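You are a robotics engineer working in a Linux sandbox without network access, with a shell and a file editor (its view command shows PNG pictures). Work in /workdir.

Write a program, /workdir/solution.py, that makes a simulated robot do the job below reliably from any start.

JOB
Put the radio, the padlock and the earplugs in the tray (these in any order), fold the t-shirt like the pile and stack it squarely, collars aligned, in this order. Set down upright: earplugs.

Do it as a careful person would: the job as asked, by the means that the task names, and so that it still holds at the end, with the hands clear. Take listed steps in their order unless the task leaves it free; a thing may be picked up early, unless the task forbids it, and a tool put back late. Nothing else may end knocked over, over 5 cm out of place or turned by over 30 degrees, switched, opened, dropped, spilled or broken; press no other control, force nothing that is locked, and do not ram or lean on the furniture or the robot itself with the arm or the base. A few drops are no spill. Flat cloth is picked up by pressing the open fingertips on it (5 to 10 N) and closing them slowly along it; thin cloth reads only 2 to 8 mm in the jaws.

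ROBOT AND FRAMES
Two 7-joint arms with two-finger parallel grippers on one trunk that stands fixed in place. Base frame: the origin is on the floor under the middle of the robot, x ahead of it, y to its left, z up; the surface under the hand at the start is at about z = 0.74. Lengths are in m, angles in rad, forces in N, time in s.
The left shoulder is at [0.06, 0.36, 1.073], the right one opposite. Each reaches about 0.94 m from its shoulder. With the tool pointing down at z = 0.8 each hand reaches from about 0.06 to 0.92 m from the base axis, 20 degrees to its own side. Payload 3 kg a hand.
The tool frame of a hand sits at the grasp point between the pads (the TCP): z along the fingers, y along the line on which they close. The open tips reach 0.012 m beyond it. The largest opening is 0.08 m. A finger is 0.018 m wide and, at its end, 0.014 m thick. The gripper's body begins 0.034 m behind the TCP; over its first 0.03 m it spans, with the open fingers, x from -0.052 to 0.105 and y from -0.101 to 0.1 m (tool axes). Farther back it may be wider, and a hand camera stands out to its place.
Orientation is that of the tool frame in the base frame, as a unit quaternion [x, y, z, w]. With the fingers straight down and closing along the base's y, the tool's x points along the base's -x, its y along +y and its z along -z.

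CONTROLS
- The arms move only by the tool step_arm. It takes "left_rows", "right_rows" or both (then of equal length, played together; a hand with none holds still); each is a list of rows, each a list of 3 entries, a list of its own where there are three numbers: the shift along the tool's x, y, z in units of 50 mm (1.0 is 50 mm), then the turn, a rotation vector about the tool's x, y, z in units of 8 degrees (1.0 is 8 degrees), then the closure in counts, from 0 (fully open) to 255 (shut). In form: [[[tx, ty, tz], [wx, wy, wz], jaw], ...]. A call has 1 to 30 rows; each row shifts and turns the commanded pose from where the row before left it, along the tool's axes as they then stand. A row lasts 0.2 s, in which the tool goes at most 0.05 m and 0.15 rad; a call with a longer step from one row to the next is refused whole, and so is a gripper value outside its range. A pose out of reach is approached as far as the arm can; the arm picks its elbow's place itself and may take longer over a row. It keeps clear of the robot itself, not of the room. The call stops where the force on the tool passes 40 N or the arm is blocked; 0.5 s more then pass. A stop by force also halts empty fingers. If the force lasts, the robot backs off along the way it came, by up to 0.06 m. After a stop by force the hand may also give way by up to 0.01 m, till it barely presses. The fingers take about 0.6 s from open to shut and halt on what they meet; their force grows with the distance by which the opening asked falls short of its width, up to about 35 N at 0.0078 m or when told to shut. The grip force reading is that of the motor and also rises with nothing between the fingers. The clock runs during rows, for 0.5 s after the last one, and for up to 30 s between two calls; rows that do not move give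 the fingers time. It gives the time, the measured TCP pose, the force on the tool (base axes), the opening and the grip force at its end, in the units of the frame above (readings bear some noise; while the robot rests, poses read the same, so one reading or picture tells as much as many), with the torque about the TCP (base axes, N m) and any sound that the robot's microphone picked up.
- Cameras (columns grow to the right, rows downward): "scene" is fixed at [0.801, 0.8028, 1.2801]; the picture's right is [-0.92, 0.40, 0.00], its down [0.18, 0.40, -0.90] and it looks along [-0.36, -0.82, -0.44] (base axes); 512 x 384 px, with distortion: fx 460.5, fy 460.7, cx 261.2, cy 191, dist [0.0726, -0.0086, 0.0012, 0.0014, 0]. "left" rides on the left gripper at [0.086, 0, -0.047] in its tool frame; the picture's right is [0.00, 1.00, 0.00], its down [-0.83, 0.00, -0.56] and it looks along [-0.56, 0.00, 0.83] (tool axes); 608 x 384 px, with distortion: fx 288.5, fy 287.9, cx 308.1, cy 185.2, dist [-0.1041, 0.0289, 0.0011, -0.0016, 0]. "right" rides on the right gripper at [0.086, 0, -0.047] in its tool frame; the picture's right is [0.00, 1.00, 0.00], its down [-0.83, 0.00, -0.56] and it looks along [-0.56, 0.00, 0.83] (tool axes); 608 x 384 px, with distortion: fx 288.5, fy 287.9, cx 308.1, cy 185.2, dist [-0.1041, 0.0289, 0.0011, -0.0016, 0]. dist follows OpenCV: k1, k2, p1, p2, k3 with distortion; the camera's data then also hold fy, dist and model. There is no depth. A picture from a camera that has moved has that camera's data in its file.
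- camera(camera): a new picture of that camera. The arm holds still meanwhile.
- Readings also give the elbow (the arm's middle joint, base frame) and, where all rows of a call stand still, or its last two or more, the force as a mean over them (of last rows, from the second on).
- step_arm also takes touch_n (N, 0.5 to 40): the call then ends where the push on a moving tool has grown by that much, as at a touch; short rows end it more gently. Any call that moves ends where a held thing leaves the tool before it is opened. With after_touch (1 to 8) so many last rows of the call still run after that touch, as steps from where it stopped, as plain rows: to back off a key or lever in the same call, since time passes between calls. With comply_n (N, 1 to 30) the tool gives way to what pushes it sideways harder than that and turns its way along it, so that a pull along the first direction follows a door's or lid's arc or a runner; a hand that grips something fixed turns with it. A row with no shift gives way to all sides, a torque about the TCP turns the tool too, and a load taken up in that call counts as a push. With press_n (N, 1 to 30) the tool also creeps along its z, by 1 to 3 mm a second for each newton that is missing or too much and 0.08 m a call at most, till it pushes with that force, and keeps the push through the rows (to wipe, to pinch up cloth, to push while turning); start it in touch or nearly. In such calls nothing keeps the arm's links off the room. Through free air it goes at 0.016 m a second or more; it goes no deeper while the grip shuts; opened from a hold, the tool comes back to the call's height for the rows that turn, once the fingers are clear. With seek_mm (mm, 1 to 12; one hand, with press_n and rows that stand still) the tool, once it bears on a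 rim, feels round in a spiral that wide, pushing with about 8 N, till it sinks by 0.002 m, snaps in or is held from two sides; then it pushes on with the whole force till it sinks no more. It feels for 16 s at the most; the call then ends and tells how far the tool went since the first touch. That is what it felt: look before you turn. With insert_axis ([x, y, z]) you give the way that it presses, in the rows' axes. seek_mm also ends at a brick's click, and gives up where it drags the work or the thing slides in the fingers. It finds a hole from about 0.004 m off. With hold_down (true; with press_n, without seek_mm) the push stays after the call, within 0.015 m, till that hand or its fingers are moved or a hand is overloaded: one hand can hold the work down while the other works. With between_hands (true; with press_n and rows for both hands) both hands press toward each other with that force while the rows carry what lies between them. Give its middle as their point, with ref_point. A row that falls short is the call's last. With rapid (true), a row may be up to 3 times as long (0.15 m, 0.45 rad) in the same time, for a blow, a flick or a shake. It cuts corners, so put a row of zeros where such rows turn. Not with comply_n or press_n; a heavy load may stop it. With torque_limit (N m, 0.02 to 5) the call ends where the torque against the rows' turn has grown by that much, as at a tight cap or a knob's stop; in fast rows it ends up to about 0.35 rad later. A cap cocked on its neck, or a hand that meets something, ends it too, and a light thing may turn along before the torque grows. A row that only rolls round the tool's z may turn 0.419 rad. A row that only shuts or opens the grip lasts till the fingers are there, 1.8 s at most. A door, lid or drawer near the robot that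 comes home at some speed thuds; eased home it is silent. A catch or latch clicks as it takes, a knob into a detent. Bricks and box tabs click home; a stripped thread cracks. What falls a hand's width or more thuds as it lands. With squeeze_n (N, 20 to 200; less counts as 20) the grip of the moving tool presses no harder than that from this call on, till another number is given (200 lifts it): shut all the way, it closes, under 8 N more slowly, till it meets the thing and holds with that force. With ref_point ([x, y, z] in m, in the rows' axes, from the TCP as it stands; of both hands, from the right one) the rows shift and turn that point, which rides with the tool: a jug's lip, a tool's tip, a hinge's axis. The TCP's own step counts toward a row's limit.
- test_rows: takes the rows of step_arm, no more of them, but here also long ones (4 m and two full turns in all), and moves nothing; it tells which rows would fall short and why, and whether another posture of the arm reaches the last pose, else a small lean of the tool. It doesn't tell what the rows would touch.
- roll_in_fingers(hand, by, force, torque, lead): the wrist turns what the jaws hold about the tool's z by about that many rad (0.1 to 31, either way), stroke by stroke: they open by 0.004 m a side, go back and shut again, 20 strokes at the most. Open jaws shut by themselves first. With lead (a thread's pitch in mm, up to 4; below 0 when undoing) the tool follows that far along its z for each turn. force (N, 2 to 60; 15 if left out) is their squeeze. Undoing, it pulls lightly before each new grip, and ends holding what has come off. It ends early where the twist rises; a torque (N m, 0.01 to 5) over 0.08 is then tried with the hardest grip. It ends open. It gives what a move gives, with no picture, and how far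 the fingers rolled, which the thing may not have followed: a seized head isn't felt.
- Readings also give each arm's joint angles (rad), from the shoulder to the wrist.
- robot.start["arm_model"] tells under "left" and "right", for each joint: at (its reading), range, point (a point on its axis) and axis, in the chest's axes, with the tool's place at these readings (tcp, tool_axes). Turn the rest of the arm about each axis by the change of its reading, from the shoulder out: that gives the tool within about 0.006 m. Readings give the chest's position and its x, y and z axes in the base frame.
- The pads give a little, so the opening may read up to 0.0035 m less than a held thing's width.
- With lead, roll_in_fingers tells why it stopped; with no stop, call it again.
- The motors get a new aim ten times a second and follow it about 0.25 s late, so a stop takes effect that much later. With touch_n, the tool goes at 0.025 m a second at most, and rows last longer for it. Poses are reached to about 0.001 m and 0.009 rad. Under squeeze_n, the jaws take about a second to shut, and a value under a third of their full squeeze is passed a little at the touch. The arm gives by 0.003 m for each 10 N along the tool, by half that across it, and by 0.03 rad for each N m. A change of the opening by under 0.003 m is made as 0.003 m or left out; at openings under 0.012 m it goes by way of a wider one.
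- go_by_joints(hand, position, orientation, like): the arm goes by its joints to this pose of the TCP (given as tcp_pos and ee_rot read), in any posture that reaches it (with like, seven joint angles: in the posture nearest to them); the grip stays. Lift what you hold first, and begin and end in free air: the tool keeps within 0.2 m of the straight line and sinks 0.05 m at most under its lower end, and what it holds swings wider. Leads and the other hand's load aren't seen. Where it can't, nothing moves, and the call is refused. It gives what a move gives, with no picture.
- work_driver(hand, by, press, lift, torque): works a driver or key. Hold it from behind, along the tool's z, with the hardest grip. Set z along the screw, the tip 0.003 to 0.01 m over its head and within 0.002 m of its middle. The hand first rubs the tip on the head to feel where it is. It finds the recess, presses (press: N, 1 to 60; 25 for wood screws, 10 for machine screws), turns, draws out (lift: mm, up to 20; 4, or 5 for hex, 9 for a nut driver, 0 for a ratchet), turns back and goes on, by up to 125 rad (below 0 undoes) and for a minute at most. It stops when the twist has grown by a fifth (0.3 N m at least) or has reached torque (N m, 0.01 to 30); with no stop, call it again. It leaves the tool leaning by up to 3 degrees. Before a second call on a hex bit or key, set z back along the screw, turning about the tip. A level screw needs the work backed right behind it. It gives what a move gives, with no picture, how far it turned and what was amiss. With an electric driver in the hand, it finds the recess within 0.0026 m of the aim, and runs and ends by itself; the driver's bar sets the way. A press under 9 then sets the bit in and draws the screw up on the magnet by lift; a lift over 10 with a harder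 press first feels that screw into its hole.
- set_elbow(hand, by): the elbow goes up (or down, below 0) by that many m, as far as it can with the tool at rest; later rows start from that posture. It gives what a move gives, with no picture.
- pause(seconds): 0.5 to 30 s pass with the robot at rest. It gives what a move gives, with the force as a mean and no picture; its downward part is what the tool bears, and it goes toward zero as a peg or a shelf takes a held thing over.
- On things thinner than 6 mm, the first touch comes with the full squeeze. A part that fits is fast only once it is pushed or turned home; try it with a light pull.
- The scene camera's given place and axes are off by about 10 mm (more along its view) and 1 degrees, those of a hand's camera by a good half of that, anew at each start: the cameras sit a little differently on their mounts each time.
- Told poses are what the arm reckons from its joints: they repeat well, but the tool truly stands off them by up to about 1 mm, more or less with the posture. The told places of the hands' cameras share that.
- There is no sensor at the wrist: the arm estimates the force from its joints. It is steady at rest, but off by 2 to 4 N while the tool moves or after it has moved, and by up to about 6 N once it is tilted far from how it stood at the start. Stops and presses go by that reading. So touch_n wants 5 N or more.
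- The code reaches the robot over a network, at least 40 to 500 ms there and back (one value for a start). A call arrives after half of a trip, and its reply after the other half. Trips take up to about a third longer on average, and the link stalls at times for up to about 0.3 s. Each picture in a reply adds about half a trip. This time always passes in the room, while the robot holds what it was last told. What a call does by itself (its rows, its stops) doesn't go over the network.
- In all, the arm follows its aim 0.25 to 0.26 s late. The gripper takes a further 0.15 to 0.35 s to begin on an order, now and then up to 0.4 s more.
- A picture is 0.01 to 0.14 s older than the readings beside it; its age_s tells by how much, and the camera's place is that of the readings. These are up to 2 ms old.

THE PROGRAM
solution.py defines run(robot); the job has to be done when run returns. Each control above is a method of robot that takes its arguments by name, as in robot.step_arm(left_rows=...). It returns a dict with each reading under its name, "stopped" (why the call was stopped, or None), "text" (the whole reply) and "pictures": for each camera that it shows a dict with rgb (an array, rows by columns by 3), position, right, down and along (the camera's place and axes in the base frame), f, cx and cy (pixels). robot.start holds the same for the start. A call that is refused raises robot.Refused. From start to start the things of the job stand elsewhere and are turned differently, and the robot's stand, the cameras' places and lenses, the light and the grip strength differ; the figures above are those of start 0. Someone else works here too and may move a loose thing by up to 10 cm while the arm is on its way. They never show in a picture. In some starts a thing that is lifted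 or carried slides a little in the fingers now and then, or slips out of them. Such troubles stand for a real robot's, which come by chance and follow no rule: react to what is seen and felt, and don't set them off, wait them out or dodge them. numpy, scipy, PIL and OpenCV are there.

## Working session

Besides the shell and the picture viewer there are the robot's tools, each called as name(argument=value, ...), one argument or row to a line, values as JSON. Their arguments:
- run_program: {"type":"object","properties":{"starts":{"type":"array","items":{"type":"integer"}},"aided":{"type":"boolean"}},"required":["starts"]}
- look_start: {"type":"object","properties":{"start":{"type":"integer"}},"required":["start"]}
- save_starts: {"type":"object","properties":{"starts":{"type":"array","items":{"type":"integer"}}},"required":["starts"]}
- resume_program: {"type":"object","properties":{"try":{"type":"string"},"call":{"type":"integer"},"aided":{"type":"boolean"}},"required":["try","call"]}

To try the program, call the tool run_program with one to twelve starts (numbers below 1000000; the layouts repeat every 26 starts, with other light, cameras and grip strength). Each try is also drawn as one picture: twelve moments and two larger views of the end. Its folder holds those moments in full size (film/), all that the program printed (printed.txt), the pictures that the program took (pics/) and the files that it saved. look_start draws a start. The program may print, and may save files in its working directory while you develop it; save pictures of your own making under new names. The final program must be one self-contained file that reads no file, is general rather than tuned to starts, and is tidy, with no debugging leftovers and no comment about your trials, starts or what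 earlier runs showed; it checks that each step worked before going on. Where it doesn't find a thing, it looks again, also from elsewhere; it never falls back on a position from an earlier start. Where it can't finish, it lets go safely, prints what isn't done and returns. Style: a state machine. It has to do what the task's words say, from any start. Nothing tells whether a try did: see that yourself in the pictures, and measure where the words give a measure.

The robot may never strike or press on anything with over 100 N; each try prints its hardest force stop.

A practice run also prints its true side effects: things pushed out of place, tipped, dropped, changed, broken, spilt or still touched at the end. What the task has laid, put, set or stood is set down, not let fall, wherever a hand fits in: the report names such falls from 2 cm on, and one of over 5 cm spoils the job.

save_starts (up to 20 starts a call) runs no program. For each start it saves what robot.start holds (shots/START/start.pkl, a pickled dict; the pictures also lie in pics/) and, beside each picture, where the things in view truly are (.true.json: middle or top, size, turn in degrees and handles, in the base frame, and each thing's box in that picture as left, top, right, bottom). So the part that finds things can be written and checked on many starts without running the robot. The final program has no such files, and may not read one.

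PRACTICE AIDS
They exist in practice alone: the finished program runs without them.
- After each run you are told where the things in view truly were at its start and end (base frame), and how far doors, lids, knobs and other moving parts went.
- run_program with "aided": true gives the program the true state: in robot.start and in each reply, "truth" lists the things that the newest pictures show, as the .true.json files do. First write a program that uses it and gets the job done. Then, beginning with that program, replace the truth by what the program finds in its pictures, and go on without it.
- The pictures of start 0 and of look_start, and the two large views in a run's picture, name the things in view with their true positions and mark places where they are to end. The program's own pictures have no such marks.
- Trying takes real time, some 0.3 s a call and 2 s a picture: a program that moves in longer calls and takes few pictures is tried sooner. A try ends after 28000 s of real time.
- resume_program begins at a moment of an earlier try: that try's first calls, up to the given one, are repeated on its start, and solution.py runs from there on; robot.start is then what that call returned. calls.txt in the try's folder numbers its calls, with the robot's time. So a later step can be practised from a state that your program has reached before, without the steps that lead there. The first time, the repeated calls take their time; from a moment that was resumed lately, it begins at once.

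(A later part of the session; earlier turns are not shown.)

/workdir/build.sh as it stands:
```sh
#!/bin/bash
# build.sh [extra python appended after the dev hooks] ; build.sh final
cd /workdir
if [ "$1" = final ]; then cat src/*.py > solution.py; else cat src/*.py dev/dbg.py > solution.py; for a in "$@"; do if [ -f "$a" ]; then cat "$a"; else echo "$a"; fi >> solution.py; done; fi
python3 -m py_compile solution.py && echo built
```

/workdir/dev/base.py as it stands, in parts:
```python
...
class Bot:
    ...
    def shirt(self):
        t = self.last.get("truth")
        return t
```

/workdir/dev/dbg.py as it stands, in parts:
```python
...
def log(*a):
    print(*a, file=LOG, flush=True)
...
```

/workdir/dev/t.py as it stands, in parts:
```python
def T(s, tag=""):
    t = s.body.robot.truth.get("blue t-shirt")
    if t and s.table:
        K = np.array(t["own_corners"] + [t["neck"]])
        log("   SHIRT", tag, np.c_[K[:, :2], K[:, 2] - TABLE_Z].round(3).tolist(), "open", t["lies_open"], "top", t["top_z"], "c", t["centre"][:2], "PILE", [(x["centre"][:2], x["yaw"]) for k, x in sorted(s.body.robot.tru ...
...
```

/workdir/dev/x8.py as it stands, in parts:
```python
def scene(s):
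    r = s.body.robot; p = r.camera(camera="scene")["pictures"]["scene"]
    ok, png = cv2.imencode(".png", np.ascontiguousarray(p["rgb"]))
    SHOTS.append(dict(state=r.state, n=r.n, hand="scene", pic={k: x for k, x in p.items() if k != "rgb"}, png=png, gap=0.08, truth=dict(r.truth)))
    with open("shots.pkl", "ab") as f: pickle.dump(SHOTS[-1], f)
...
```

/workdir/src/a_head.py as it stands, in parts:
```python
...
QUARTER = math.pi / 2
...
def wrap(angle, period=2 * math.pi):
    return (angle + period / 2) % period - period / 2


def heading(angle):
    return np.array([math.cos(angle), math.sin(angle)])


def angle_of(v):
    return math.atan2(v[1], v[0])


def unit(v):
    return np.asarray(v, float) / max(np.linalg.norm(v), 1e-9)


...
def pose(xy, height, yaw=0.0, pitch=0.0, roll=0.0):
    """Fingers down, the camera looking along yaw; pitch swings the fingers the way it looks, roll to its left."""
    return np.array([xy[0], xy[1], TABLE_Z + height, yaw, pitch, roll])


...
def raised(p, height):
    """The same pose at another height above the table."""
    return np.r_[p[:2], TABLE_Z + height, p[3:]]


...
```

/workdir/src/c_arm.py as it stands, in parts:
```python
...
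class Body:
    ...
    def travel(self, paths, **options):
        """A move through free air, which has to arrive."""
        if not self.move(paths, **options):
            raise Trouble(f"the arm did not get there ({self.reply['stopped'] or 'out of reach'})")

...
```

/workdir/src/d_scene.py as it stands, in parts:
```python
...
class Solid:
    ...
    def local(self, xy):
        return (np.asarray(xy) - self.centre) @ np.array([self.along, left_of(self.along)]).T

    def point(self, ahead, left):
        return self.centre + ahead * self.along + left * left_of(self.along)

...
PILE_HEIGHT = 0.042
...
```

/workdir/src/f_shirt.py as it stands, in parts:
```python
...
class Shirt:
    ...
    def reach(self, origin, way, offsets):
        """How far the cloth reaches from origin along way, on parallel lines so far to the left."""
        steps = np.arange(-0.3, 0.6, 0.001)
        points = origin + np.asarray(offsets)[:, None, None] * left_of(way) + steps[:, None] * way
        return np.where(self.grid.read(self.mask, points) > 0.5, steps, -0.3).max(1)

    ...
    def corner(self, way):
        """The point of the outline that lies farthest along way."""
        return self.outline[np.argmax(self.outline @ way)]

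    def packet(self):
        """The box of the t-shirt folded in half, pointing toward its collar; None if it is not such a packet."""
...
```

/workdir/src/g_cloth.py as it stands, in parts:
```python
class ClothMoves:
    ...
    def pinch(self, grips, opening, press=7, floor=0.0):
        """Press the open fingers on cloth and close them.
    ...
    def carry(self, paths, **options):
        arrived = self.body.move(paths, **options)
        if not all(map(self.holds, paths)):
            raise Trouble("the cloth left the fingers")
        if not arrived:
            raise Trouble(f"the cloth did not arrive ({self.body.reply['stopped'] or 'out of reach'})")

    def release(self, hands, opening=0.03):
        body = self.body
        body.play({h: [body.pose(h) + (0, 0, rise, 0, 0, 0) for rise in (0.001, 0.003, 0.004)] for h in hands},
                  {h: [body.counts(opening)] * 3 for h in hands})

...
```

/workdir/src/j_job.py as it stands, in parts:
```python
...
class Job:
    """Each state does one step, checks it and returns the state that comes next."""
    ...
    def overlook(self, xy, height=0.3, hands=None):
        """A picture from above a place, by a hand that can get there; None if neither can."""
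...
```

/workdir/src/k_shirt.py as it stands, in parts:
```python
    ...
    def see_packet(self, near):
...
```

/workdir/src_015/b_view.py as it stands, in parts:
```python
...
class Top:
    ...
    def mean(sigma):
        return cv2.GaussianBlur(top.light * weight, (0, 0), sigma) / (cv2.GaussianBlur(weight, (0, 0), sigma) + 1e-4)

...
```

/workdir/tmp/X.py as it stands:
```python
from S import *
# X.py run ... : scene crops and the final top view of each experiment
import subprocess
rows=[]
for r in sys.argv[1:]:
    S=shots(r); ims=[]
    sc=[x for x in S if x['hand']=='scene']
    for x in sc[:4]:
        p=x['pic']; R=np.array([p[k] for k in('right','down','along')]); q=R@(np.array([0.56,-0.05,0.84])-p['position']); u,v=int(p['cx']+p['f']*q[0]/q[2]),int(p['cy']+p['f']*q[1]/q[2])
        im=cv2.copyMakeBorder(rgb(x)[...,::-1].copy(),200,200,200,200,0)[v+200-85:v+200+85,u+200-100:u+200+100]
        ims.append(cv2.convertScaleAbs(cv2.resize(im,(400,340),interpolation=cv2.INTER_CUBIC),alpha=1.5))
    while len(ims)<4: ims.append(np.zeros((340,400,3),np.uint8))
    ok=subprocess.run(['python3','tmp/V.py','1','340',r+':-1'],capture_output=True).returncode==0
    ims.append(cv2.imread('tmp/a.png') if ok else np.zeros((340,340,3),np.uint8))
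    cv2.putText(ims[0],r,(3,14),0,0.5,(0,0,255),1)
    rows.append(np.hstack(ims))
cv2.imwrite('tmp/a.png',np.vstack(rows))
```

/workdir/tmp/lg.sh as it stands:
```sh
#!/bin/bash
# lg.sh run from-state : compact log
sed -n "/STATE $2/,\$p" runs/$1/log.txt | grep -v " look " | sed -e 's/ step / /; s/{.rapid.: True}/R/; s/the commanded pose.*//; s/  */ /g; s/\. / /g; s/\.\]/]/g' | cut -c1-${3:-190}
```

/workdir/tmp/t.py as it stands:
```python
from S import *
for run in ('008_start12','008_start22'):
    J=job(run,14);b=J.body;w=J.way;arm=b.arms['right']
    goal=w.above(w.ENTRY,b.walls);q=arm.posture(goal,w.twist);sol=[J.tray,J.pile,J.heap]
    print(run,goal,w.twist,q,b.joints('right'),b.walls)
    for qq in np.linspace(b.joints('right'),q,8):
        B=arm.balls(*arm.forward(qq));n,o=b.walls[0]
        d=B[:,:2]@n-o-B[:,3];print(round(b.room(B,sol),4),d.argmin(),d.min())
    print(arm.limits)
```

resume_program(
  try="016_start1",
  call=126,
  aided=true,
)

```text
start 1: the program ran to its end; ended at 308 s after 59 calls; force stops 0; side effects: none; picture: runs/027_start1/film.png
truly, at the start (base frame, m): radio middle [0.486, -0.376, 0.755], turned -168.0 degrees; shirt tray top [0.69, -0.45, 0.744], turned -90.0 degrees; padlock middle [0.588, -0.174, 0.75], turned -59.0 degrees; earplugs middle [0.466, 0.152, 0.762], turned -84.0 degrees; blue t-shirt middle [0.709, -0.026, 0.77], its own corners (two of the hem, then the upper outer ends) [[0.642, 0.02, 0.742], [0.688, -0.049, 0.744], [0.668, -0.102, 0.741], [0.687, 0.077, 0.741]], the middle of its top edge [0.793, -0.083, 0.749], 17% lying open; tray middle [0.69, -0.45, 0.76], turned -90.0 degrees; folded blue t-shirt middle [0.652, 0.3, 0.771], turned -98.0 degrees; folded blue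 t-shirt middle [0.661, 0.295, 0.75], turned -101.0 degrees
truly, at the end (base frame, m): radio middle [0.726, -0.457, 0.759], turned 180.0 degrees; padlock middle [0.645, -0.485, 0.754], turned -90.0 degrees; earplugs middle [0.645, -0.434, 0.766], turned -39.0 degrees; blue t-shirt middle [0.561, 0.265, 0.78], its own corners (two of the hem, then the upper outer ends) [[0.582, 0.164, 0.761], [0.523, 0.13, 0.752], [0.487, 0.207, 0.748], [0.64, 0.361, 0.786]], the middle of its top edge [0.716, 0.288, 0.783], 32% lying open; folded blue t-shirt middle [0.648, 0.302, 0.771], turned -94.0 degrees; folded blue t-shirt middle [0.664, 0.298, 0.75], turned -101.0 degrees
truly, parts that move: brown mailer right inner wall turns from 90 (shut) to 0 (open) degrees: -0 at the start, -0 to -0 on the way, -0 at the end; brown mailer right outer wall turns from 90 (shut) to 0 (open) degrees: -0 at the start, -0 to -0 on the way, -0 at the end; brown mailer right front ear turns from 90 (shut) to 0 (open) degrees: -0 at the start, -0 to -0 on the way, -0 at the end; brown mailer right lid wing turns from 90 (shut) to 0 (open) degrees: 0 at the start, 0 to 0 on the way, 0 at the end; brown mailer right back ear turns from 90 (shut) to 0 (open) degrees: 0 at the start, 0 to 0 on the way, 0 at the end
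Not done: the t-shirt not folded and stacked
```

```bash
cd /workdir && export PYTHONPATH=$PYTHONPATH:tmp; tmp/lg.sh 027_start1 read_shirt 240; python3 tmp/V.py 4 480 027_start1
```

```text
STATE read_shirt after #126 cpu 0.8
 #127 [225.0|2] n=1 R l:[0.519 0.105 1.19 ] g80.1 F[-1 0 0] r:[ 0.518 -0.275 1.19 ] g79.5 F[-0 0 -1] 
 SHIRT -> pull_back [[0.398, -0.105, 0.013], [0.425, -0.004, 0.018], [0.741, -0.009, 0.016], [0.742, -0.052, 0.027], [0.87, -0.034, 0.002]] open 0.56 top 0.78 c [0.651, -0.045] PILE []
 area 0.0992 sheet (array([ 0.635, -0.052]), array([0.479, 0.352]), 0.061) packet None drag None pile (array([0.647, 0.295]), array([0.219, 0.197]), np.float64(-0.172))
STATE pull_back after #129 cpu 1.5
 #130 [227.9|6] go_b n= {'hand': 'right'} l:[0.519 0.105 1.19 ] g80.1 F[-1 0 0] r:[ 0.42 -0.4 1.08] g79.5 F[1 0 0] 
 #131 [230.0|8] n=7 R l:[ 0.546 -0.059 0.811] g80.1 F[-1 1 -1] 
 #132 [231.0|11] n=2 l:[ 0.545 -0.058 0.764] g80.1 F[0 1 0] 
 #133 [233.0|22] n=7 {'press_n': 4} l:[ 0.47 -0.021 0.756] g79.8 F[1 0 3] 
 #134 [234.3|30] n=3 l:[ 0.471 -0.02 0.879] g80.1 F[-1 1 0] 
STATE read_shirt after #134 cpu 1.8
 #135 [236.9|32] n=5 R l:[0.52 0.105 1.19 ] g80.1 F[-1 2 -1] r:[ 0.517 -0.275 1.19 ] g79.5 F[ 1 1 -1] 
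 SHIRT -> fold_half [[0.354, -0.073, -0.012], [0.362, 0.007, 0.005], [0.684, 0.017, 0.016], [0.685, -0.026, 0.026], [0.813, -0.007, 0.002]] open 0.53 top 0.78 c [0.594, -0.018] PILE [([0.644, 0.3], -94.0), ([0.661, 0.297], -100.0)]
 area 0.0914 sheet (array([ 0.581, -0.018]), array([0.479, 0.352]), 0.047) packet None drag None pile (array([0.647, 0.295]), array([0.219, 0.197]), np.float64(-0.172))
STATE fold_half after #137 cpu 2.4
 #138 [240.6|38] n=8 R l:[0.781 0.089 0.8 ] g29.7 F[-1 1 1] r:[ 0.783 -0.108 0.799] g30.2 F[ 1 1 -1] 
 #139 [241.8|42] n=2 l:[0.782 0.089 0.761] g29.7 F[0 2 0] r:[ 0.786 -0.108 0.762] g30.2 F[-1 1 -1] 
 #140 [244.5|59] n=11 {'press_n': 7} l:[0.773 0.079 0.758] g3.6 F[0 2 7] r:[ 0.776 -0.1 0.757] g3.1 F[ 2 -0 7] 
 #141 [249.1|91] n=20 l:[0.373 0.067 0.77 ] g3.6 F[-1 0 0] r:[ 0.387 -0.122 0.769] g2.8 F[1 0 1] 
 #142 [250.3|100] n=3 l:[0.374 0.068 0.774] g30.5 F[-1 1 -0] r:[ 0.386 -0.122 0.773] g29.7 F[ 0 1 -2] 
 #143 [251.8|112] n=4 l:[0.374 0.067 0.91 ] g30.5 F[-0 1 0] r:[ 0.387 -0.122 0.91 ] g29.7 F[ 1 1 -2] 
 #144 [254.1|121] go_b n= {'hand': 'right'} l:[0.373 0.067 0.91 ] g30.5 F[-0 1 0] r:[ 0.42 -0.4 1.08] g29.7 F[ 1 1 -0] 
 #145 [256.0|123] n=5 R l:[ 0.508 -0.022 0.81 ] g80.1 F[ 0 1 -0] 
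 #146 [257.0|127] n=2 l:[ 0.506 -0.024 0.764] g80.1 F[-1 -0 2] 
 #147 [259.2|143] n=8 {'press_n': 4} l:[ 0.613 -0.022 0.76 ] g79.8 F[-2 1 4] 
 #148 [260.3|150] n=3 l:[ 0.612 -0.023 0.879] g80.1 F[ 0 1 -1] 
STATE line_up after #148 cpu 2.8
 #149 [261.4|151] n=1 l:[ 0.612 -0.023 0.911] g80.1 F[ 0 1 -1] 
 #150 [263.4|153] go_b n= {'hand': 'left'} l:[0.603 0.215 1.16 ] g80.1 F[-2 1 0] r:[ 0.42 -0.4 1.08] g29.7 F[ 0 2 -0] 
 #152 [265.3|156] go_b n= {'hand': 'left'} l:[ 0.545 -0.027 1.1 ] g80.1 F[-1 1 0] r:[ 0.42 -0.4 1.08] g29.7 F[-0 1 -1] 
 #154 [267.2|159] n=5 R l:[ 0.535 -0.03 0.812] g80.1 F[-1 2 1] 
 #155 [268.1|164] n=2 l:[ 0.537 -0.029 0.763] g80.1 F[-1 1 4] 
 #156 [273.5|216] n=24 {'press_n': 4} l:[ 0.539 -0.03 0.762] g79.8 F[-2 2 3] 
 #157 [274.7|227] n=3 l:[ 0.538 -0.03 0.878] g80.1 F[-0 1 0] 
 SHIRT -> line_up [[0.596, 0.064, 0.005], [0.632, 0.01, 0.014], [0.557, -0.057, 0.012], [0.488, 0.014, 0.005], [0.628, 0.028, 0.006]] open 0.29 top 0.78 c [0.534, -0.032] PILE [([0.644, 0.3], -94.0), ([0.661, 0.297], -100.0)]
 area 0.0522 sheet (array([ 0.581, -0.018]), array([0.479, 0.352]), 0.047) packet (array([ 0.539, -0.03 ]), array([0.234, 0.225]), np.float64(0.568)) drag (1, np.float64(0.68)) pile (array([0.642, 0.297]), array([0.225, 0.199]), np.float64(
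STATE line_up after #157 cpu 3.6
 #158 [275.7|229] n=1 l:[ 0.538 -0.031 0.91 ] g80.1 F[-1 1 -1] 
 #159 [277.5|231] go_b n= {'hand': 'left'} l:[ 0.553 -0.017 1.1 ] g80.1 F[0 1 0] r:[ 0.42 -0.4 1.08] g29.7 F[ 2 1 -1] 
 #161 [279.8|235] n=6 R l:[ 0.541 -0.031 0.81 ] g80.1 F[-1 1 -0] 
 #162 [280.8|239] n=2 l:[ 0.54 -0.031 0.765] g80.1 F[-1 2 0] 
 #163 [282.9|261] n=7 {'press_n': 4} l:[0.472 0.016 0.758] g80.1 F[-2 1 4] 
 #164 [284.0|271] n=3 l:[0.472 0.015 0.878] g80.1 F[-1 1 0] 
 SHIRT -> line_up [[0.54, 0.101, 0.005], [0.569, 0.045, 0.014], [0.487, -0.013, 0.012], [0.427, 0.062, 0.005], [0.567, 0.063, 0.006]] open 0.29 top 0.781 c [0.467, 0.013] PILE [([0.644, 0.3], -94.0), ([0.661, 0.297], -100.0)]
 area 0.052 sheet (array([ 0.581, -0.018]), array([0.479, 0.352]), 0.047) packet (array([0.471, 0.015]), array([0.232, 0.226]), np.float64(0.568)) drag (1, np.float64(0.68)) pile (array([0.642, 0.297]), array([0.225, 0.199]), np.float64(-0.
STATE line_up after #164 cpu 4.1
 #165 [284.9|274] n=1 l:[0.471 0.016 0.91 ] g80.1 F[-1 1 -1] 
 #166 [286.9|276] go_b n= {'hand': 'left'} l:[0.461 0.031 1.101] g80.1 F[-1 0 -1] r:[ 0.42 -0.4 1.08] g29.7 F[ 1 1 -0] 
 SHIRT -> stack [[0.54, 0.101, 0.005], [0.569, 0.045, 0.014], [0.487, -0.013, 0.012], [0.427, 0.062, 0.005], [0.567, 0.063, 0.006]] open 0.29 top 0.781 c [0.467, 0.013] PILE [([0.644, 0.3], -94.0), ([0.661, 0.297], -100.0)]
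 area 0.0441 sheet (array([ 0.581, -0.018]), array([0.479, 0.352]), 0.047) packet (array([0.474, 0.012]), array([0.228, 0.224]), np.float64(0.566)) drag (1, np.float64(0.68)) pile (array([0.642, 0.297]), array([0.225, 0.199]), np.float64(-0
STATE stack after #167 cpu 4.5
 #168 [289.6|280] go_b n= {'hand': 'right'} l:[0.462 0.032 1.1 ] g80.1 F[-1 0 -1] r:[ 0.484 -0.177 1.1 ] g29.7 F[1 1 0] 
 #169 [291.3|281] n=5 R l:[0.511 0.143 0.8 ] g40.0 F[-0 1 0] 
 #170 [292.5|288] n=2 l:[0.511 0.142 0.763] g40.0 F[-3 0 2] 
 #171 [295.3|315] n=11 {'press_n': 8} l:[0.508 0.124 0.76 ] g2.5 F[-0 3 9] 
 #172 [297.4|333] n=8 l:[0.53 0.255 0.888] g2.5 F[-2 0 0] 
 SHIRT leg [[0.58, 0.154, 0.016], [0.591, 0.093, 0.015], [0.494, 0.082, 0.013], [0.49, 0.199, 0.019], [0.58, 0.205, 0.066]] open 0.3 top 0.888 c [0.486, 0.137] PILE [([0.644, 0.3], -94.0), ([0.661, 0.297], -100.0)]
 #174 [298.9|348] n=4 l:[0.55 0.344 0.92 ] g2.5 F[-2 0 -1] 
 SHIRT leg [[0.587, 0.164, 0.016], [0.582, 0.109, 0.012], [0.493, 0.129, 0.007], [0.521, 0.305, 0.039], [0.599, 0.294, 0.097]] open 0.31 top 0.92 c [0.501, 0.204] PILE [([0.644, 0.3], -94.0), ([0.661, 0.297], -100.0)]
 #176 [300.4|362] n=3 l:[0.567 0.419 0.92 ] g2.5 F[-1 2 -0] 
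 SHIRT leg [[0.594, 0.181, 0.032], [0.546, 0.121, 0.012], [0.485, 0.18, 0.007], [0.538, 0.374, 0.045], [0.61, 0.357, 0.104]] open 0.32 top 0.92 c [0.504, 0.265] PILE [([0.644, 0.3], -94.0), ([0.661, 0.297], -100.0)]
 #178 [302.4|384] n=6 l:[0.713 0.345 0.919] g2.5 F[-1 0 -0] 
 SHIRT leg [[0.579, 0.16, 0.018], [0.525, 0.128, 0.013], [0.485, 0.204, 0.007], [0.635, 0.359, 0.046], [0.698, 0.279, 0.093]] open 0.3 top 0.92 c [0.55, 0.259] PILE [([0.644, 0.3], -94.0), ([0.661, 0.297], -100.0)]
 #180 [304.1|401] n=5 l:[0.758 0.378 0.813] g2.5 F[-2 0 1] 
 SHIRT leg [[0.584, 0.166, 0.02], [0.524, 0.131, 0.011], [0.487, 0.206, 0.013], [0.64, 0.361, 0.046], [0.719, 0.291, 0.043]] open 0.32 top 0.833 c [0.566, 0.266] PILE [([0.648, 0.302], -94.0), ([0.664, 0.298], -101.0)]
 #182 [305.4|417] n=3 l:[0.758 0.379 0.816] g39.5 F[-1 0 0] 
STATE check_stack after #182 cpu 4.9
 #183 [306.7|424] n=3 l:[0.758 0.379 0.91 ] g39.5 F[-0 2 0] 
 #184 [308.3|426] go_b n= {'hand': 'left'} l:[0.628 0.314 1.12 ] g39.5 F[-2 2 -0] r:[ 0.484 -0.176 1.1 ] g29.7 F[ 1 0 -1] 
TROUBLE check_stack the t-shirt's print does not show on the pile
 SHIRT -> finish [[0.582, 0.164, 0.021], [0.523, 0.13, 0.012], [0.487, 0.207, 0.008], [0.64, 0.361, 0.046], [0.716, 0.288, 0.043]] open 0.32 top 0.83 c [0.561, 0.265] PILE [([0.648, 0.302], -94.0), ([0.664, 0.298], -101.0)]
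 area 0.0441 sheet (array([ 0.581, -0.018]), array([0.479, 0.352]), 0.047) packet (array([0.474, 0.012]), array([0.228, 0.224]), np.float64(0.566)) drag (1, np.float64(0.68)) pile (array([0.642, 0.297]), array([0.225, 0.199]), np.float64(-0
TRUTH {'name': 'blue t-shirt', 'centre': [0.561, 0.265, 0.78], 'corners': [[0.425, 0.154, 0.754], [0.466, 0.084, 0.75], [0.758, 0.329, 0.783], [0.743, 0.406, 0.797]], 'top_z': 0.83, 'own_corners': [[0.582, 0.164, 0.761], [0.523, 0.13, 0.752
```

View /workdir/tmp/a.png

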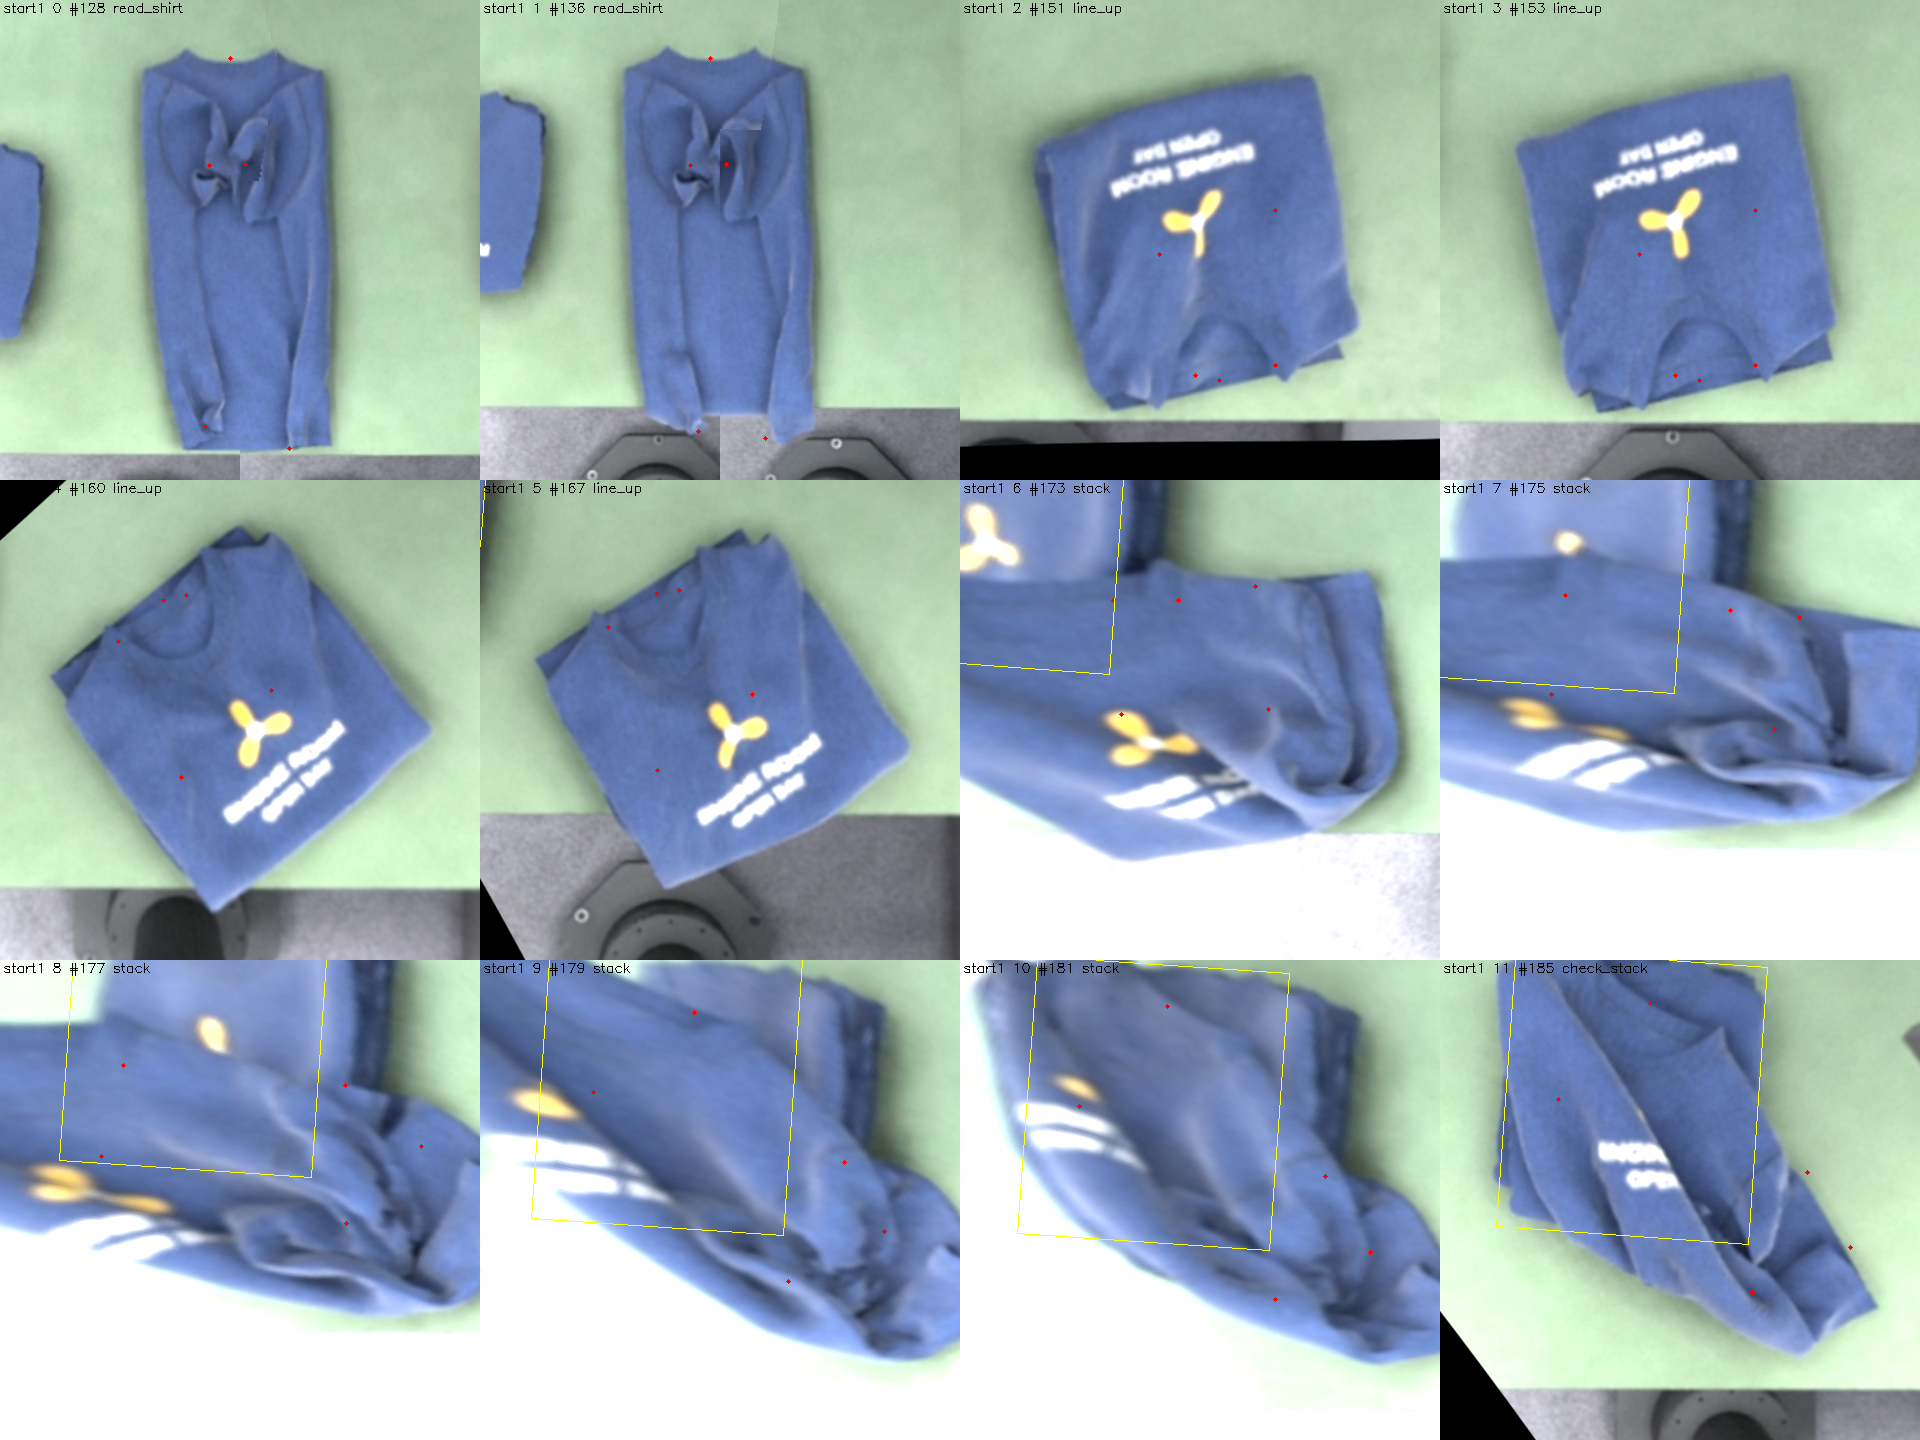

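```bash
cd /workdir && grep -n "^def \|^#\|\"\"\"" dev/x[2-7].py dev/e[123].py | head -70; sed -n 1,200p dev/x4.py | grep -n -i -A28 "def .*stack\|def .*drag\|def .*carry\|def .*lift" | head -150; cat dev/x5.py | head -70
```

```text
dev/x2.py:2:# ---- truth-assisted cloth experiment
dev/x2.py:3:def T(s, tag=""):
dev/x2.py:8:def spot(s, d, a): return s.table.place(d, s.y0 + a)
dev/x2.py:9:def scene(s):
dev/x2.py:13:def overview(s, tag):
dev/x2.py:19:def near_yaw(s, h, xy, yaw, period=2*math.pi, want=None):
dev/x2.py:23:def pinch(s, grips, opening=0.03, press=6, swing=True):
dev/x2.py:24:    """grips: hand -> (anchor xy, outward unit or zero, yaw)"""
dev/x2.py:42:def release(s, hands, opening=0.03):
dev/x2.py:44:def read_shirt(s):
dev/x2.py:59:def second(s):
dev/x2.py:75:def hem(s):
dev/x2.py:92:def frame(s, K):
dev/x2.py:96:def sleeves(s):
dev/x2.py:108:def side(s):
dev/x2.py:137:def half(s):
dev/x2.py:152:def stack(s):
dev/x3.py:2:# ---- truth-assisted cloth experiment
dev/x3.py:3:def T(s, tag=""):
dev/x3.py:8:def spot(s, d, a): return s.table.place(d, s.y0 + a)
dev/x3.py:9:def scene(s):
dev/x3.py:13:def overview(s, tag):
dev/x3.py:19:def near_yaw(s, h, xy, yaw, period=2*math.pi, want=None):
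dev/x3.py:23:def pinch(s, grips, opening=0.03, press=6, swing=True):
dev/x3.py:24:    """grips: hand -> (anchor xy, outward unit or zero, yaw)"""
dev/x3.py:42:def release(s, hands, opening=0.03):
dev/x3.py:44:def tips(grid, mask, seen, radius=0.022):
dev/x3.py:55:def find_tip(s, view, near, way):
dev/x3.py:61:def read_shirt(s):
dev/x3.py:75:def second(s):
dev/x3.py:92:def hem(s):
dev/x3.py:110:def frame(s, K):
dev/x3.py:114:def sleeves(s):
dev/x3.py:126:def side(s):
dev/x3.py:155:def half(s):
dev/x3.py:170:def stack(s):
dev/x4.py:2:# ---- cloth experiment
dev/x4.py:3:def T(s, tag=""):
dev/x4.py:8:def scene(s):
dev/x4.py:12:def middle(s, half):
dev/x4.py:16:def front(s): return max(0.0, 0.36 - s.table.edge)
dev/x4.py:17:def see(s, views, height=0.004):
dev/x4.py:19:def overview(s, tag):
dev/x4.py:27:def near_yaw(s, h, xy, yaw, period=2*math.pi, want=None):
dev/x4.py:31:def pinch(s, grips, opening, press=7):
dev/x4.py:32:    """grips: hand -> (pose where the fingers meet, unit vector to the finger that does the moving, or zero)"""
dev/x4.py:50:def carry(s, paths, **k):
dev/x4.py:52:def release(s, hands, opening=0.03, rise=0.004):
dev/x4.py:55:def both(s, deep, across, half, height, pitch=0.0):
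dev/x4.py:57:def way(*ps): return {h: [p[h] for p in ps] for h in HANDS}
dev/x4.py:58:def stretch(s, deep, y, most, height):
dev/x4.py:63:def read_shirt(s):
dev/x4.py:76:def second(s):
dev/x4.py:89:def hem(s):
dev/x4.py:107:def arc(start, end, yaw, pitch=0.0, land=0.024, count=7, lift=0.8):
dev/x4.py:110:def sides(s):
dev/x4.py:117:def fold_sides(s):
dev/x4.py:140:def half(s):
dev/x4.py:154:def stack(s):
dev/x5.py:2:def watch(s, tag):
dev/x5.py:4:def packet(s, views, centre, height=0.02, solids=None):
dev/x5.py:14:def half(s):
dev/x5.py:26:def slide(s, h, start, path, force=4, opening=0.08):
dev/x5.py:34:def stack(s):
dev/x6.py:2:def drag(s):
dev/x7.py:2:def slide2(s, h, start, path, force, height):
dev/x7.py:11:def nudge(s):
dev/e1.py:2:def run(robot):
dev/e2.py:2:def run(robot):
dev/e3.py:1:def inward(p, c, d):
50:def carry(s, paths, **k):
51-    if not s.body.move(paths, **k): log("CARRY FELL SHORT")
52-def release(s, hands, opening=0.03, rise=0.004):
53-    b = s.body
54-    b.play({h: [b.pose(h) + (0, 0, rise * i / 3, 0, 0, 0) for i in (1, 2, 3)] for h in hands}, {h: [b.counts(opening)] * 3 for h in hands})
55-def both(s, deep, across, half, height, pitch=0.0):
56-    return {h: pose(s.table.place(s.front() + deep, across + SIDE[h] * half), height, s.table.yaw - SIDE[h] * QUARTER, pitch) for h in HANDS}
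57-def way(*ps): return {h: [p[h] for p in ps] for h in HANDS}
58-def stretch(s, deep, y, most, height):
59-    s.body.move(way(s.both(deep, y, most, height)), touch_n=5, speed=0.1)
60-    span = s.table.across(s.body.pose("left")) - s.table.across(s.body.pose("right"))
61-    log("span", span)
62-    return span / 2
63-def read_shirt(s):
64-    b = s.body; u, v, Y = s.table.inward, s.table.left, s.table.yaw
65-    log("edge", s.table.edge, "middle", s.middle(1))
66-    s.park("left")
67-    sh = s.see([s.overlook(s.heap.centre, 0.3, ["right"])], 0.006)
68-    T(s, "heap")
69-    A, d = max(sh.tips(), key=lambda t: t[0] @ (v - 0.5 * u)); A = A + 0.02 * d
70-    c = s.table.place(min(s.table.deep(sh.centre), max(0.24, 0.62 - s.table.edge)), max(s.table.across(sh.centre), -0.03 if s.table.edge < 0.42 else 0.01))
71-    log("tip", A, d, "centre", sh.centre, c)
72-    s.pinch({"right": (pose(A, 0.017, angle_of(d)), 0 * d)}, 0.03)
73-    s.carry({"right": [pose(A, 0.06, angle_of(d)), pose(A + c - sh.centre, 0.06, angle_of(d)), pose(c - 0.2 * u + 0.03 * v, 0.07, Y), pose(c - 0.18 * u - 0.14 * v, 0.07, Y + 0.8), pose(c - 0.1 * u - 0.27 * v, 0.08, Y + QUARTER)]}, spin=1.0)
74-    s.heap = None
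75-    return "second"
76-def second(s):
77-    b = s.body; u, v, Y = s.table.inward, s.table.left, s.table.yaw
78-    here = b.pose("right")[:2]
--
107:def arc(start, end, yaw, pitch=0.0, land=0.024, count=7, lift=0.8):
108-    r = np.linalg.norm(end - start) / 2
109-    return [pose(start + (end - start) * (1 - math.cos(t)) / 2, 0.016 + lift * r * math.sin(t) + (land - 0.016) * t / math.pi, yaw, pitch) for t in np.linspace(0, math.pi, count)[1:]]
110-def sides(s):
111-    b = s.body
112-    sh = s.overview("flat"); box = sh.body(s.table.inward, 0.24)
113-    if box is None or not 0.15 < box.half[1] < 0.19 or box.half[0] < 0.21: return "finish"
114-    log("box", box.centre, box.half * 2, box.angle, "area", sh.area)
115-    s.flat = box; s.turn_ = "left"
116-    return "fold_sides"
117-def fold_sides(s):
118-    b = s.body; box = s.flat
119-    sh = s.overview("before " + s.turn_)
120-    loc = box.local(sh.outline) + (box.half[0], 0)
121-    grips, paths = {}, {}
122-    for h in HANDS:
123-        sg = SIDE[h]; out = sg * left_of(box.along)
124-        if h == s.turn_:
125-            a, l = max(loc[loc[:, 0] > 0.27], key=lambda p: sg * p[1] + 0.3 * p[0]); l = sg * l - 0.028; a -= 0.005
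126-            W, yaw = 0.103, box.angle - sg * (math.pi + 0.25)
127-        else:
128-            a, l = max(loc[loc[:, 0] < 0.15], key=lambda p: sg * p[1] - p[0]); l = sg * l - 0.024; a += 0.018
129-            W, yaw = 0.09, box.angle
130-        log("fold", h, a, l)
131-        p, q = (box.point(a - box.half[0], sg * x) for x in (l, 2 * W - l))
132-        grips[h], paths[h] = (pose(p, 0.017, yaw), out), arc(p, q, yaw)
133-    s.pinch(grips, 0.026)
134-    s.carry(paths, speed=0.12)
135-    scene(s)
--
154:def stack(s):
155-    b = s.body
156-    sh = s.overview("half"); box = sh.body(s.table.inward, 0.19)
157-    if box is None: return "finish"
158-    log("box", box.centre, box.half * 2, box.angle, "area", sh.area)
159-    s.park("right")
160-    n = box.along; L = 2 * box.half[0]; y = box.angle - QUARTER
161-    F = box.point(-box.half[0], 0)
162-    s.pinch({"left": (pose(F + 0.04 * n, 0.017, y), -n)}, 0.048, press=8)
163-    free = L - 0.04
164-    s.carry({"left": [pose(F + 0.05 * n, 0.08, y), pose(F + 0.15 * n, free + 0.09, y)]}, speed=0.15)
165-    scene(s); T(s, "lifted")
166-    p = s.pile; y2 = p.angle + QUARTER
167-    far = p.point(0.125, 0)
168-    s.carry({"left": [pose(far, free + 0.09, y2)]}, speed=0.15, spin=0.9)
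169-    scene(s); T(s, "over pile")
170-    s.carry({"left": [pose(far, free + 0.055, y2), pose(far - 0.05 * p.along, free + 0.0, y2), pose(far - (free + 0.005) * p.along, 0.068, y2, 0, -0.3)]}, speed=0.1)
171-    scene(s)
172-    s.release(["left"], 0.045)
173-    h = b.pose("left")
174-    b.move({"left": [h + np.r_[-0.02 * p.along, 0.05, 0, 0, 0], raised(h, 0.2)]}, speed=0.12)
175-    b.look("left"); scene(s)
176-    s.overlook(p.centre, 0.33, ["left"]); T(s, "end"); log(b.robot.truth.get("blue t-shirt"))
177-    return "finish"
178-for f in (middle, front, see, overview, near_yaw, pinch, carry, release, both, stretch, read_shirt, second, hem, sides, fold_sides, half, stack): setattr(Job, f.__name__, f)

def watch(s, tag):
    s.body.look("right"); T(s, tag)
def packet(s, views, centre, height=0.02, solids=None):
    sh = Shirt(views, s.table, centre, [s.tray, s.pile] if solids is None else solids, height)
    box = box_around(sh.grid, sh.mask, 0.03)
    e, w = sh.printed()
    log("packet", box.centre, box.half * 2, box.angle, e, w)
    if e is not None:
        way = e - (w if w is not None else box.centre)
        q = round(wrap(angle_of(way) - box.angle) / QUARTER)
        box = Solid(box.centre, wrap(box.angle + q * QUARTER), np.roll(box.half, q), 0.03)
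    return sh, box
def half(s):
    b = s.body
    sh = s.overview("strip"); box = sh.body(s.table.inward, 0.36)
    n = box.along; L = 2 * box.half[0]
    A = {h: box.point(box.half[0] - 0.055, SIDE[h] * 0.078) for h in HANDS}
    yaw = {h: box.angle - SIDE[h] * QUARTER for h in HANDS}
    s.pinch({h: (pose(A[h], 0.017, yaw[h], 0.15), n) for h in HANDS}, 0.03)
    A = {h: box.point(box.half[0] - 0.055, SIDE[h] * 0.082) for h in HANDS}
    s.carry({h: arc(A[h], A[h] - (L - 0.055 - 0.02) * n, yaw[h], 0.15, 0.035, 9, 0.75) for h in HANDS}, speed=0.17)
    scene(s); T(s, "down")
    s.release(HANDS)
    return "stack"
def slide(s, h, start, path, force=4, opening=0.08):
    b = s.body
    b.travel({h: [raised(start, 0.13), raised(start, 0.06)]}, speed=0.35, spin=1.6, opening=opening)
    b.move({h: [raised(start, 0.022)]}, speed=0.15)
    here = b.pose(h)
    steps = b.sample({h: [raised(p, here[2] - TABLE_Z) for p in path]}, 0.025, 0.14)[h]
    b.play({h: [here] * 3 + steps}, {h: [b.jaws[h]] * (3 + len(steps))}, press_n=force)
    b.move({h: [raised(b.pose(h), 0.13)]})
def stack(s):
    b = s.body; u, v, Y = s.table.inward, s.table.left, s.table.yaw
    sh = s.overview("half")
    log("truth", b.robot.truth["blue t-shirt"])
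    b.travel({"right": [pose(s.table.place(0.08, -0.17), 0.36, Y + 0.9, 0.0)]}, speed=0.4, spin=1.5)
    sh, box = s.packet([b.look("right")], sh.centre)
    p = s.pile
    turn_ = wrap(p.angle - box.angle + math.pi) - math.pi
    if turn_ > 0: turn_ -= 2 * math.pi
    y0 = 0.6
    s.slide("left", pose(box.centre, 0, y0), [pose(box.centre, 0, y0 + turn_)])
    b.travel({"left": [pose(box.centre + (0, 0.05), 0.3, -1.5, -0.2)]}, speed=0.4, spin=1.5)
    sh, box = s.packet([b.look("left"), b.look("right")], box.centre); T(s, "turned")
    goal = Solid(p.point(-0.2, -0.225), p.angle, box.half, 0)
    s.slide("left", pose(box.point(0, 0.04), 0, box.angle - QUARTER), [pose(goal.point(0, 0.04), 0, goal.angle - QUARTER)])
    b.travel({"left": [pose(goal.centre + (0.03, 0.08), 0.3, -1.5, -0.2)]}, speed=0.4, spin=1.5)
    sh, box = s.packet([b.look("left")], goal.centre); T(s, "slid")
    d = heading(box.angle + 0.78)
    C = sh.outline[np.argmax(sh.outline @ d)]
    y = s.near_yaw("left", C, angle_of(d) + QUARTER, math.pi, Y - 0.8)
    S = C - 0.035 * d
    s.pinch({"left": (pose(S, 0.017, y), d)}, 0.04, press=8)
    G = p.point(*box.local(S))
    b.travel({"right": [pose(s.table.place(0.15, -0.05), 0.36, Y + 1.1, 0.1)]}, speed=0.4, spin=1.5)
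    for i, (f, h) in enumerate(((0.05, 0.07), (0.4, 0.085), (0.7, 0.08), (1.0, 0.072))):
        s.carry({"left": [pose(S + f * (G - S), h, y)]}, speed=0.1)
        if i: watch(s, f)
    s.release(["left"], 0.04)
    h = b.pose("left")
    b.move({"left": [raised(h, 0.2)]}, speed=0.12)
    s.overlook(p.centre, 0.33, ["left"]); T(s, "end"); log(b.robot.truth.get("blue t-shirt"))
    return "finish"
for f in (half, stack, slide, packet): setattr(Job, f.__name__, f)
```

```bash
cd /workdir && cat > dev/x9.py <<'EOF'
def params():
    P = dict(XP, **XS[max(int(d[:3]) for d in os.listdir("/workdir/runs")) - XBASE]); log(P); return P
def xhang(s):
    """Lift the packet wholly by its fold and lay it on the pile, collar first."""
    P = params(); b = s.body
    s.see_packet(s.packet.centre); packet, pile = s.packet, s.pile
    lead = packet.half * P["lead"]
    out = unit(packet.point(*lead) - packet.centre)
    rim = s.shirt.corner(out) if P["lead"][1] else packet.centre + s.shirt.reach(packet.centre, out, [-0.01, 0, 0.01]).mean() * out
    grip = rim - P["deep"] * out
    free = np.linalg.norm(lead) * 2 - P["deep"] + 0.015
    twist = wrap(pile.angle - packet.angle + 1.0) - 1.0
    way = heading(angle_of(out) + twist)
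    goal = pile.point(*packet.local(grip)) + P["over"] * way
    yaws = [y for y in b.arms["left"].yaws(grip, angle_of(out) + QUARTER, math.pi)]
    options = [(y, t) for y in yaws for t in (twist, twist - 2 * math.pi) if np.isclose(b.arms["left"].yaws(goal, y + t), y + t).any()]
    yaw, twist = min(options, key=lambda o: abs(o[0] + o[1] / 2 + 0.8)); log("yaw", yaw, twist, "goal", goal, free)
    s.cloth.pinch({"left": (pose(grip, 0.017, yaw), out)}, P["open"], press=8)
    s.cloth.carry({"left": [pose(grip - free * (1 - math.cos(t)) * 0.8 * out, 0.017 + (free + 0.05) * math.sin(t), yaw) for t in (0.4, 0.8, 1.2, 1.57)]}, speed=0.2)
    first = goal - (free + P["slack"]) * way; top = PILE_HEIGHT + 0.01
    s.cloth.carry({"left": [pose(first, top + free + 0.025, yaw + twist)]}, speed=0.2, spin=1.2); scene(s); T(s, "hang")
    def tilted(xy, h, t):
        p = pose(xy, h, yaw + twist); p[4:] -= t * heading(angle_of(way) - p[3]); return p
    s.cloth.carry({"left": [tilted(first + 0.02 * way, top + free - 0.015, 0), tilted(first + (P["slack"] + 0.3 * free) * way, top + 0.76 * free, 0.1)]}, speed=0.12); scene(s)
    s.cloth.carry({"left": [tilted(goal - 0.35 * free * way, top + 0.47 * free, 0.25), tilted(goal - 0.1 * free * way, top + 0.2 * free, P["tilt"]), tilted(goal, top + 0.022, P["tilt"])]}, speed=0.12); scene(s)
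    s.cloth.release(["left"], 0.04)
    here = b.pose("left"); b.travel({"left": [here + np.r_[0.02 * way, 0.05, 0, 0, 0], raised(here, 0.2)]}, speed=0.12)
    b.robot.state = "check_stack"
    s.overlook(pile.centre, 0.38, ["left"]); scene(s); T(s, "end"); log(b.robot.truth.get("blue t-shirt"))
    return "finish"
Job.xhang = xhang
XP = dict(lead=(-1, 0), deep=0.033, open=0.04, over=0.025, slack=0.03, tilt=0.4)
EOF
sed -i 's/q=R@(np.array(\[0.56,-0.05,0.84\])/q=R@(np.array(eval(os.environ.get("AT","[0.56,-0.05,0.84]")))/; s/\[v+200-85:v+200+85,u+200-100:u+200+100\]/[v+200-int(85*Z):v+200+int(85*Z),u+200-int(100*Z):u+200+int(100*Z)]/; s/^import subprocess/import subprocess,os\nZ=float(os.environ.get("Z",1))/' tmp/X.py
ls runs/027_start1/state_*; ./build.sh dev/t.py dev/x8.py dev/x9.py 'RESUME=("027_start1",157,"xhang",153)' 'XBASE=28' 'XS=[dict(), dict(lead=(-1,1))]' 'Job._sp=Job.see_packet' 'def sp(s,near): s._sp(np.array([0.54,-0.03]))' 'Job.see_packet=sp'
```

```text
runs/027_start1/state_126.pkl
runs/027_start1/state_129.pkl
runs/027_start1/state_134.pkl
runs/027_start1/state_137.pkl
runs/027_start1/state_148.pkl
runs/027_start1/state_157.pkl
runs/027_start1/state_164.pkl
runs/027_start1/state_167.pkl
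runs/027_start1/state_182.pkl
built
```

resume_program(
  try="027_start1",
  call=153,
  aided=true,
)

```text
start 1: the program crashed; ended at 267 s after 2 calls; force stops 0; side effects: none; picture: runs/028_start1/film.png
truly, at the start (base frame, m): radio middle [0.486, -0.376, 0.755], turned -168.0 degrees; shirt tray top [0.69, -0.45, 0.744], turned -90.0 degrees; padlock middle [0.588, -0.174, 0.75], turned -59.0 degrees; earplugs middle [0.466, 0.152, 0.762], turned -84.0 degrees; blue t-shirt middle [0.709, -0.026, 0.77], its own corners (two of the hem, then the upper outer ends) [[0.642, 0.02, 0.742], [0.688, -0.049, 0.744], [0.668, -0.102, 0.741], [0.687, 0.077, 0.741]], the middle of its top edge [0.793, -0.083, 0.749], 17% lying open; tray middle [0.69, -0.45, 0.76], turned -90.0 degrees; folded blue t-shirt middle [0.652, 0.3, 0.771], turned -98.0 degrees; folded blue t-shirt middle [0.661, 0.295, 0.75], turned -101.0 degrees
truly, at the end (base frame, m): radio middle [0.726, -0.457, 0.759], turned 180.0 degrees; shirt tray top [0.69, -0.45, 0.744], turned -90.0 degrees; padlock middle [0.645, -0.485, 0.754], turned -90.0 degrees; earplugs middle [0.645, -0.434, 0.766], turned -39.0 degrees; blue t-shirt middle [0.54, -0.029, 0.753], its own corners (two of the hem, then the upper outer ends) [[0.44, -0.089, 0.745], [0.432, -0.026, 0.754], [0.528, 0.003, 0.754], [0.563, -0.089, 0.745]], the middle of its top edge [0.428, -0.045, 0.747], 29% lying open; tray middle [0.69, -0.45, 0.76], turned -90.0 degrees
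Traceback (most recent call last):
  File "solution.py", line 1890, in run
    job.run(first or state)
    ~~~~~~~^^^^^^^^^^^^^^^^
  File "solution.py", line 1222, in run
    state = self.step(state)
  File "solution.py", line 1901, in step2_
    nxt = _step2(s, state)
  File "solution.py", line 1873, in step_
    return _step(s, state)
  File "solution.py", line 1230, in step
    return getattr(self, state)()
           ~~~~~~~~~~~~~~~~~~~~^^
  File "solution.py", line 2004, in xhang
    yaw, twist = min(options, key=lambda o: abs(o[0] + o[1] / 2 + 0.8)); log("yaw", yaw, twist, "goal", goal, free)
                 ~~~^^^^^^^^^^^^^^^^^^^^^^^^^^^^^^^^^^^^^^^^^^^^^^^^^^^
ValueError: min() iterable argument is empty
```

resume_program(
  try="027_start1",
  call=153,
  aided=true,
)

```text
start 1: the program ran to its end; ended at 292 s after 17 calls; force stops 0; side effects: none; picture: runs/029_start1/film.png
truly, at the start (base frame, m): radio middle [0.486, -0.376, 0.755], turned -168.0 degrees; shirt tray top [0.69, -0.45, 0.744], turned -90.0 degrees; padlock middle [0.588, -0.174, 0.75], turned -59.0 degrees; earplugs middle [0.466, 0.152, 0.762], turned -84.0 degrees; blue t-shirt middle [0.709, -0.026, 0.77], its own corners (two of the hem, then the upper outer ends) [[0.642, 0.02, 0.742], [0.688, -0.049, 0.744], [0.668, -0.102, 0.741], [0.687, 0.077, 0.741]], the middle of its top edge [0.793, -0.083, 0.749], 17% lying open; tray middle [0.69, -0.45, 0.76], turned -90.0 degrees; folded blue t-shirt middle [0.652, 0.3, 0.771], turned -98.0 degrees; folded blue t-shirt middle [0.661, 0.295, 0.75], turned -101.0 degrees
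truly, at the end (base frame, m): radio middle [0.726, -0.457, 0.759], turned 180.0 degrees; shirt tray top [0.69, -0.45, 0.744], turned -90.0 degrees; padlock middle [0.645, -0.485, 0.754], turned -90.0 degrees; earplugs middle [0.645, -0.434, 0.766], turned -39.0 degrees; blue t-shirt middle [0.65, 0.282, 0.795], its own corners (two of the hem, then the upper outer ends) [[0.725, 0.287, 0.795], [0.704, 0.144, 0.745], [0.754, 0.142, 0.744], [0.638, 0.346, 0.797]], the middle of its top edge [0.737, 0.275, 0.801], 28% lying open; folded blue t-shirt middle [0.644, 0.3, 0.771], turned -94.0 degrees; folded blue t-shirt middle [0.661, 0.297, 0.75], turned -100.0 degrees; tray middle [0.69, -0.45, 0.76], turned -90.0 degrees
truly, parts that move: brown mailer right inner wall turns from 90 (shut) to 0 (open) degrees: -0 at the start, -0 to -0 on the way, -0 at the end
Not done: the t-shirt not folded and stacked
```

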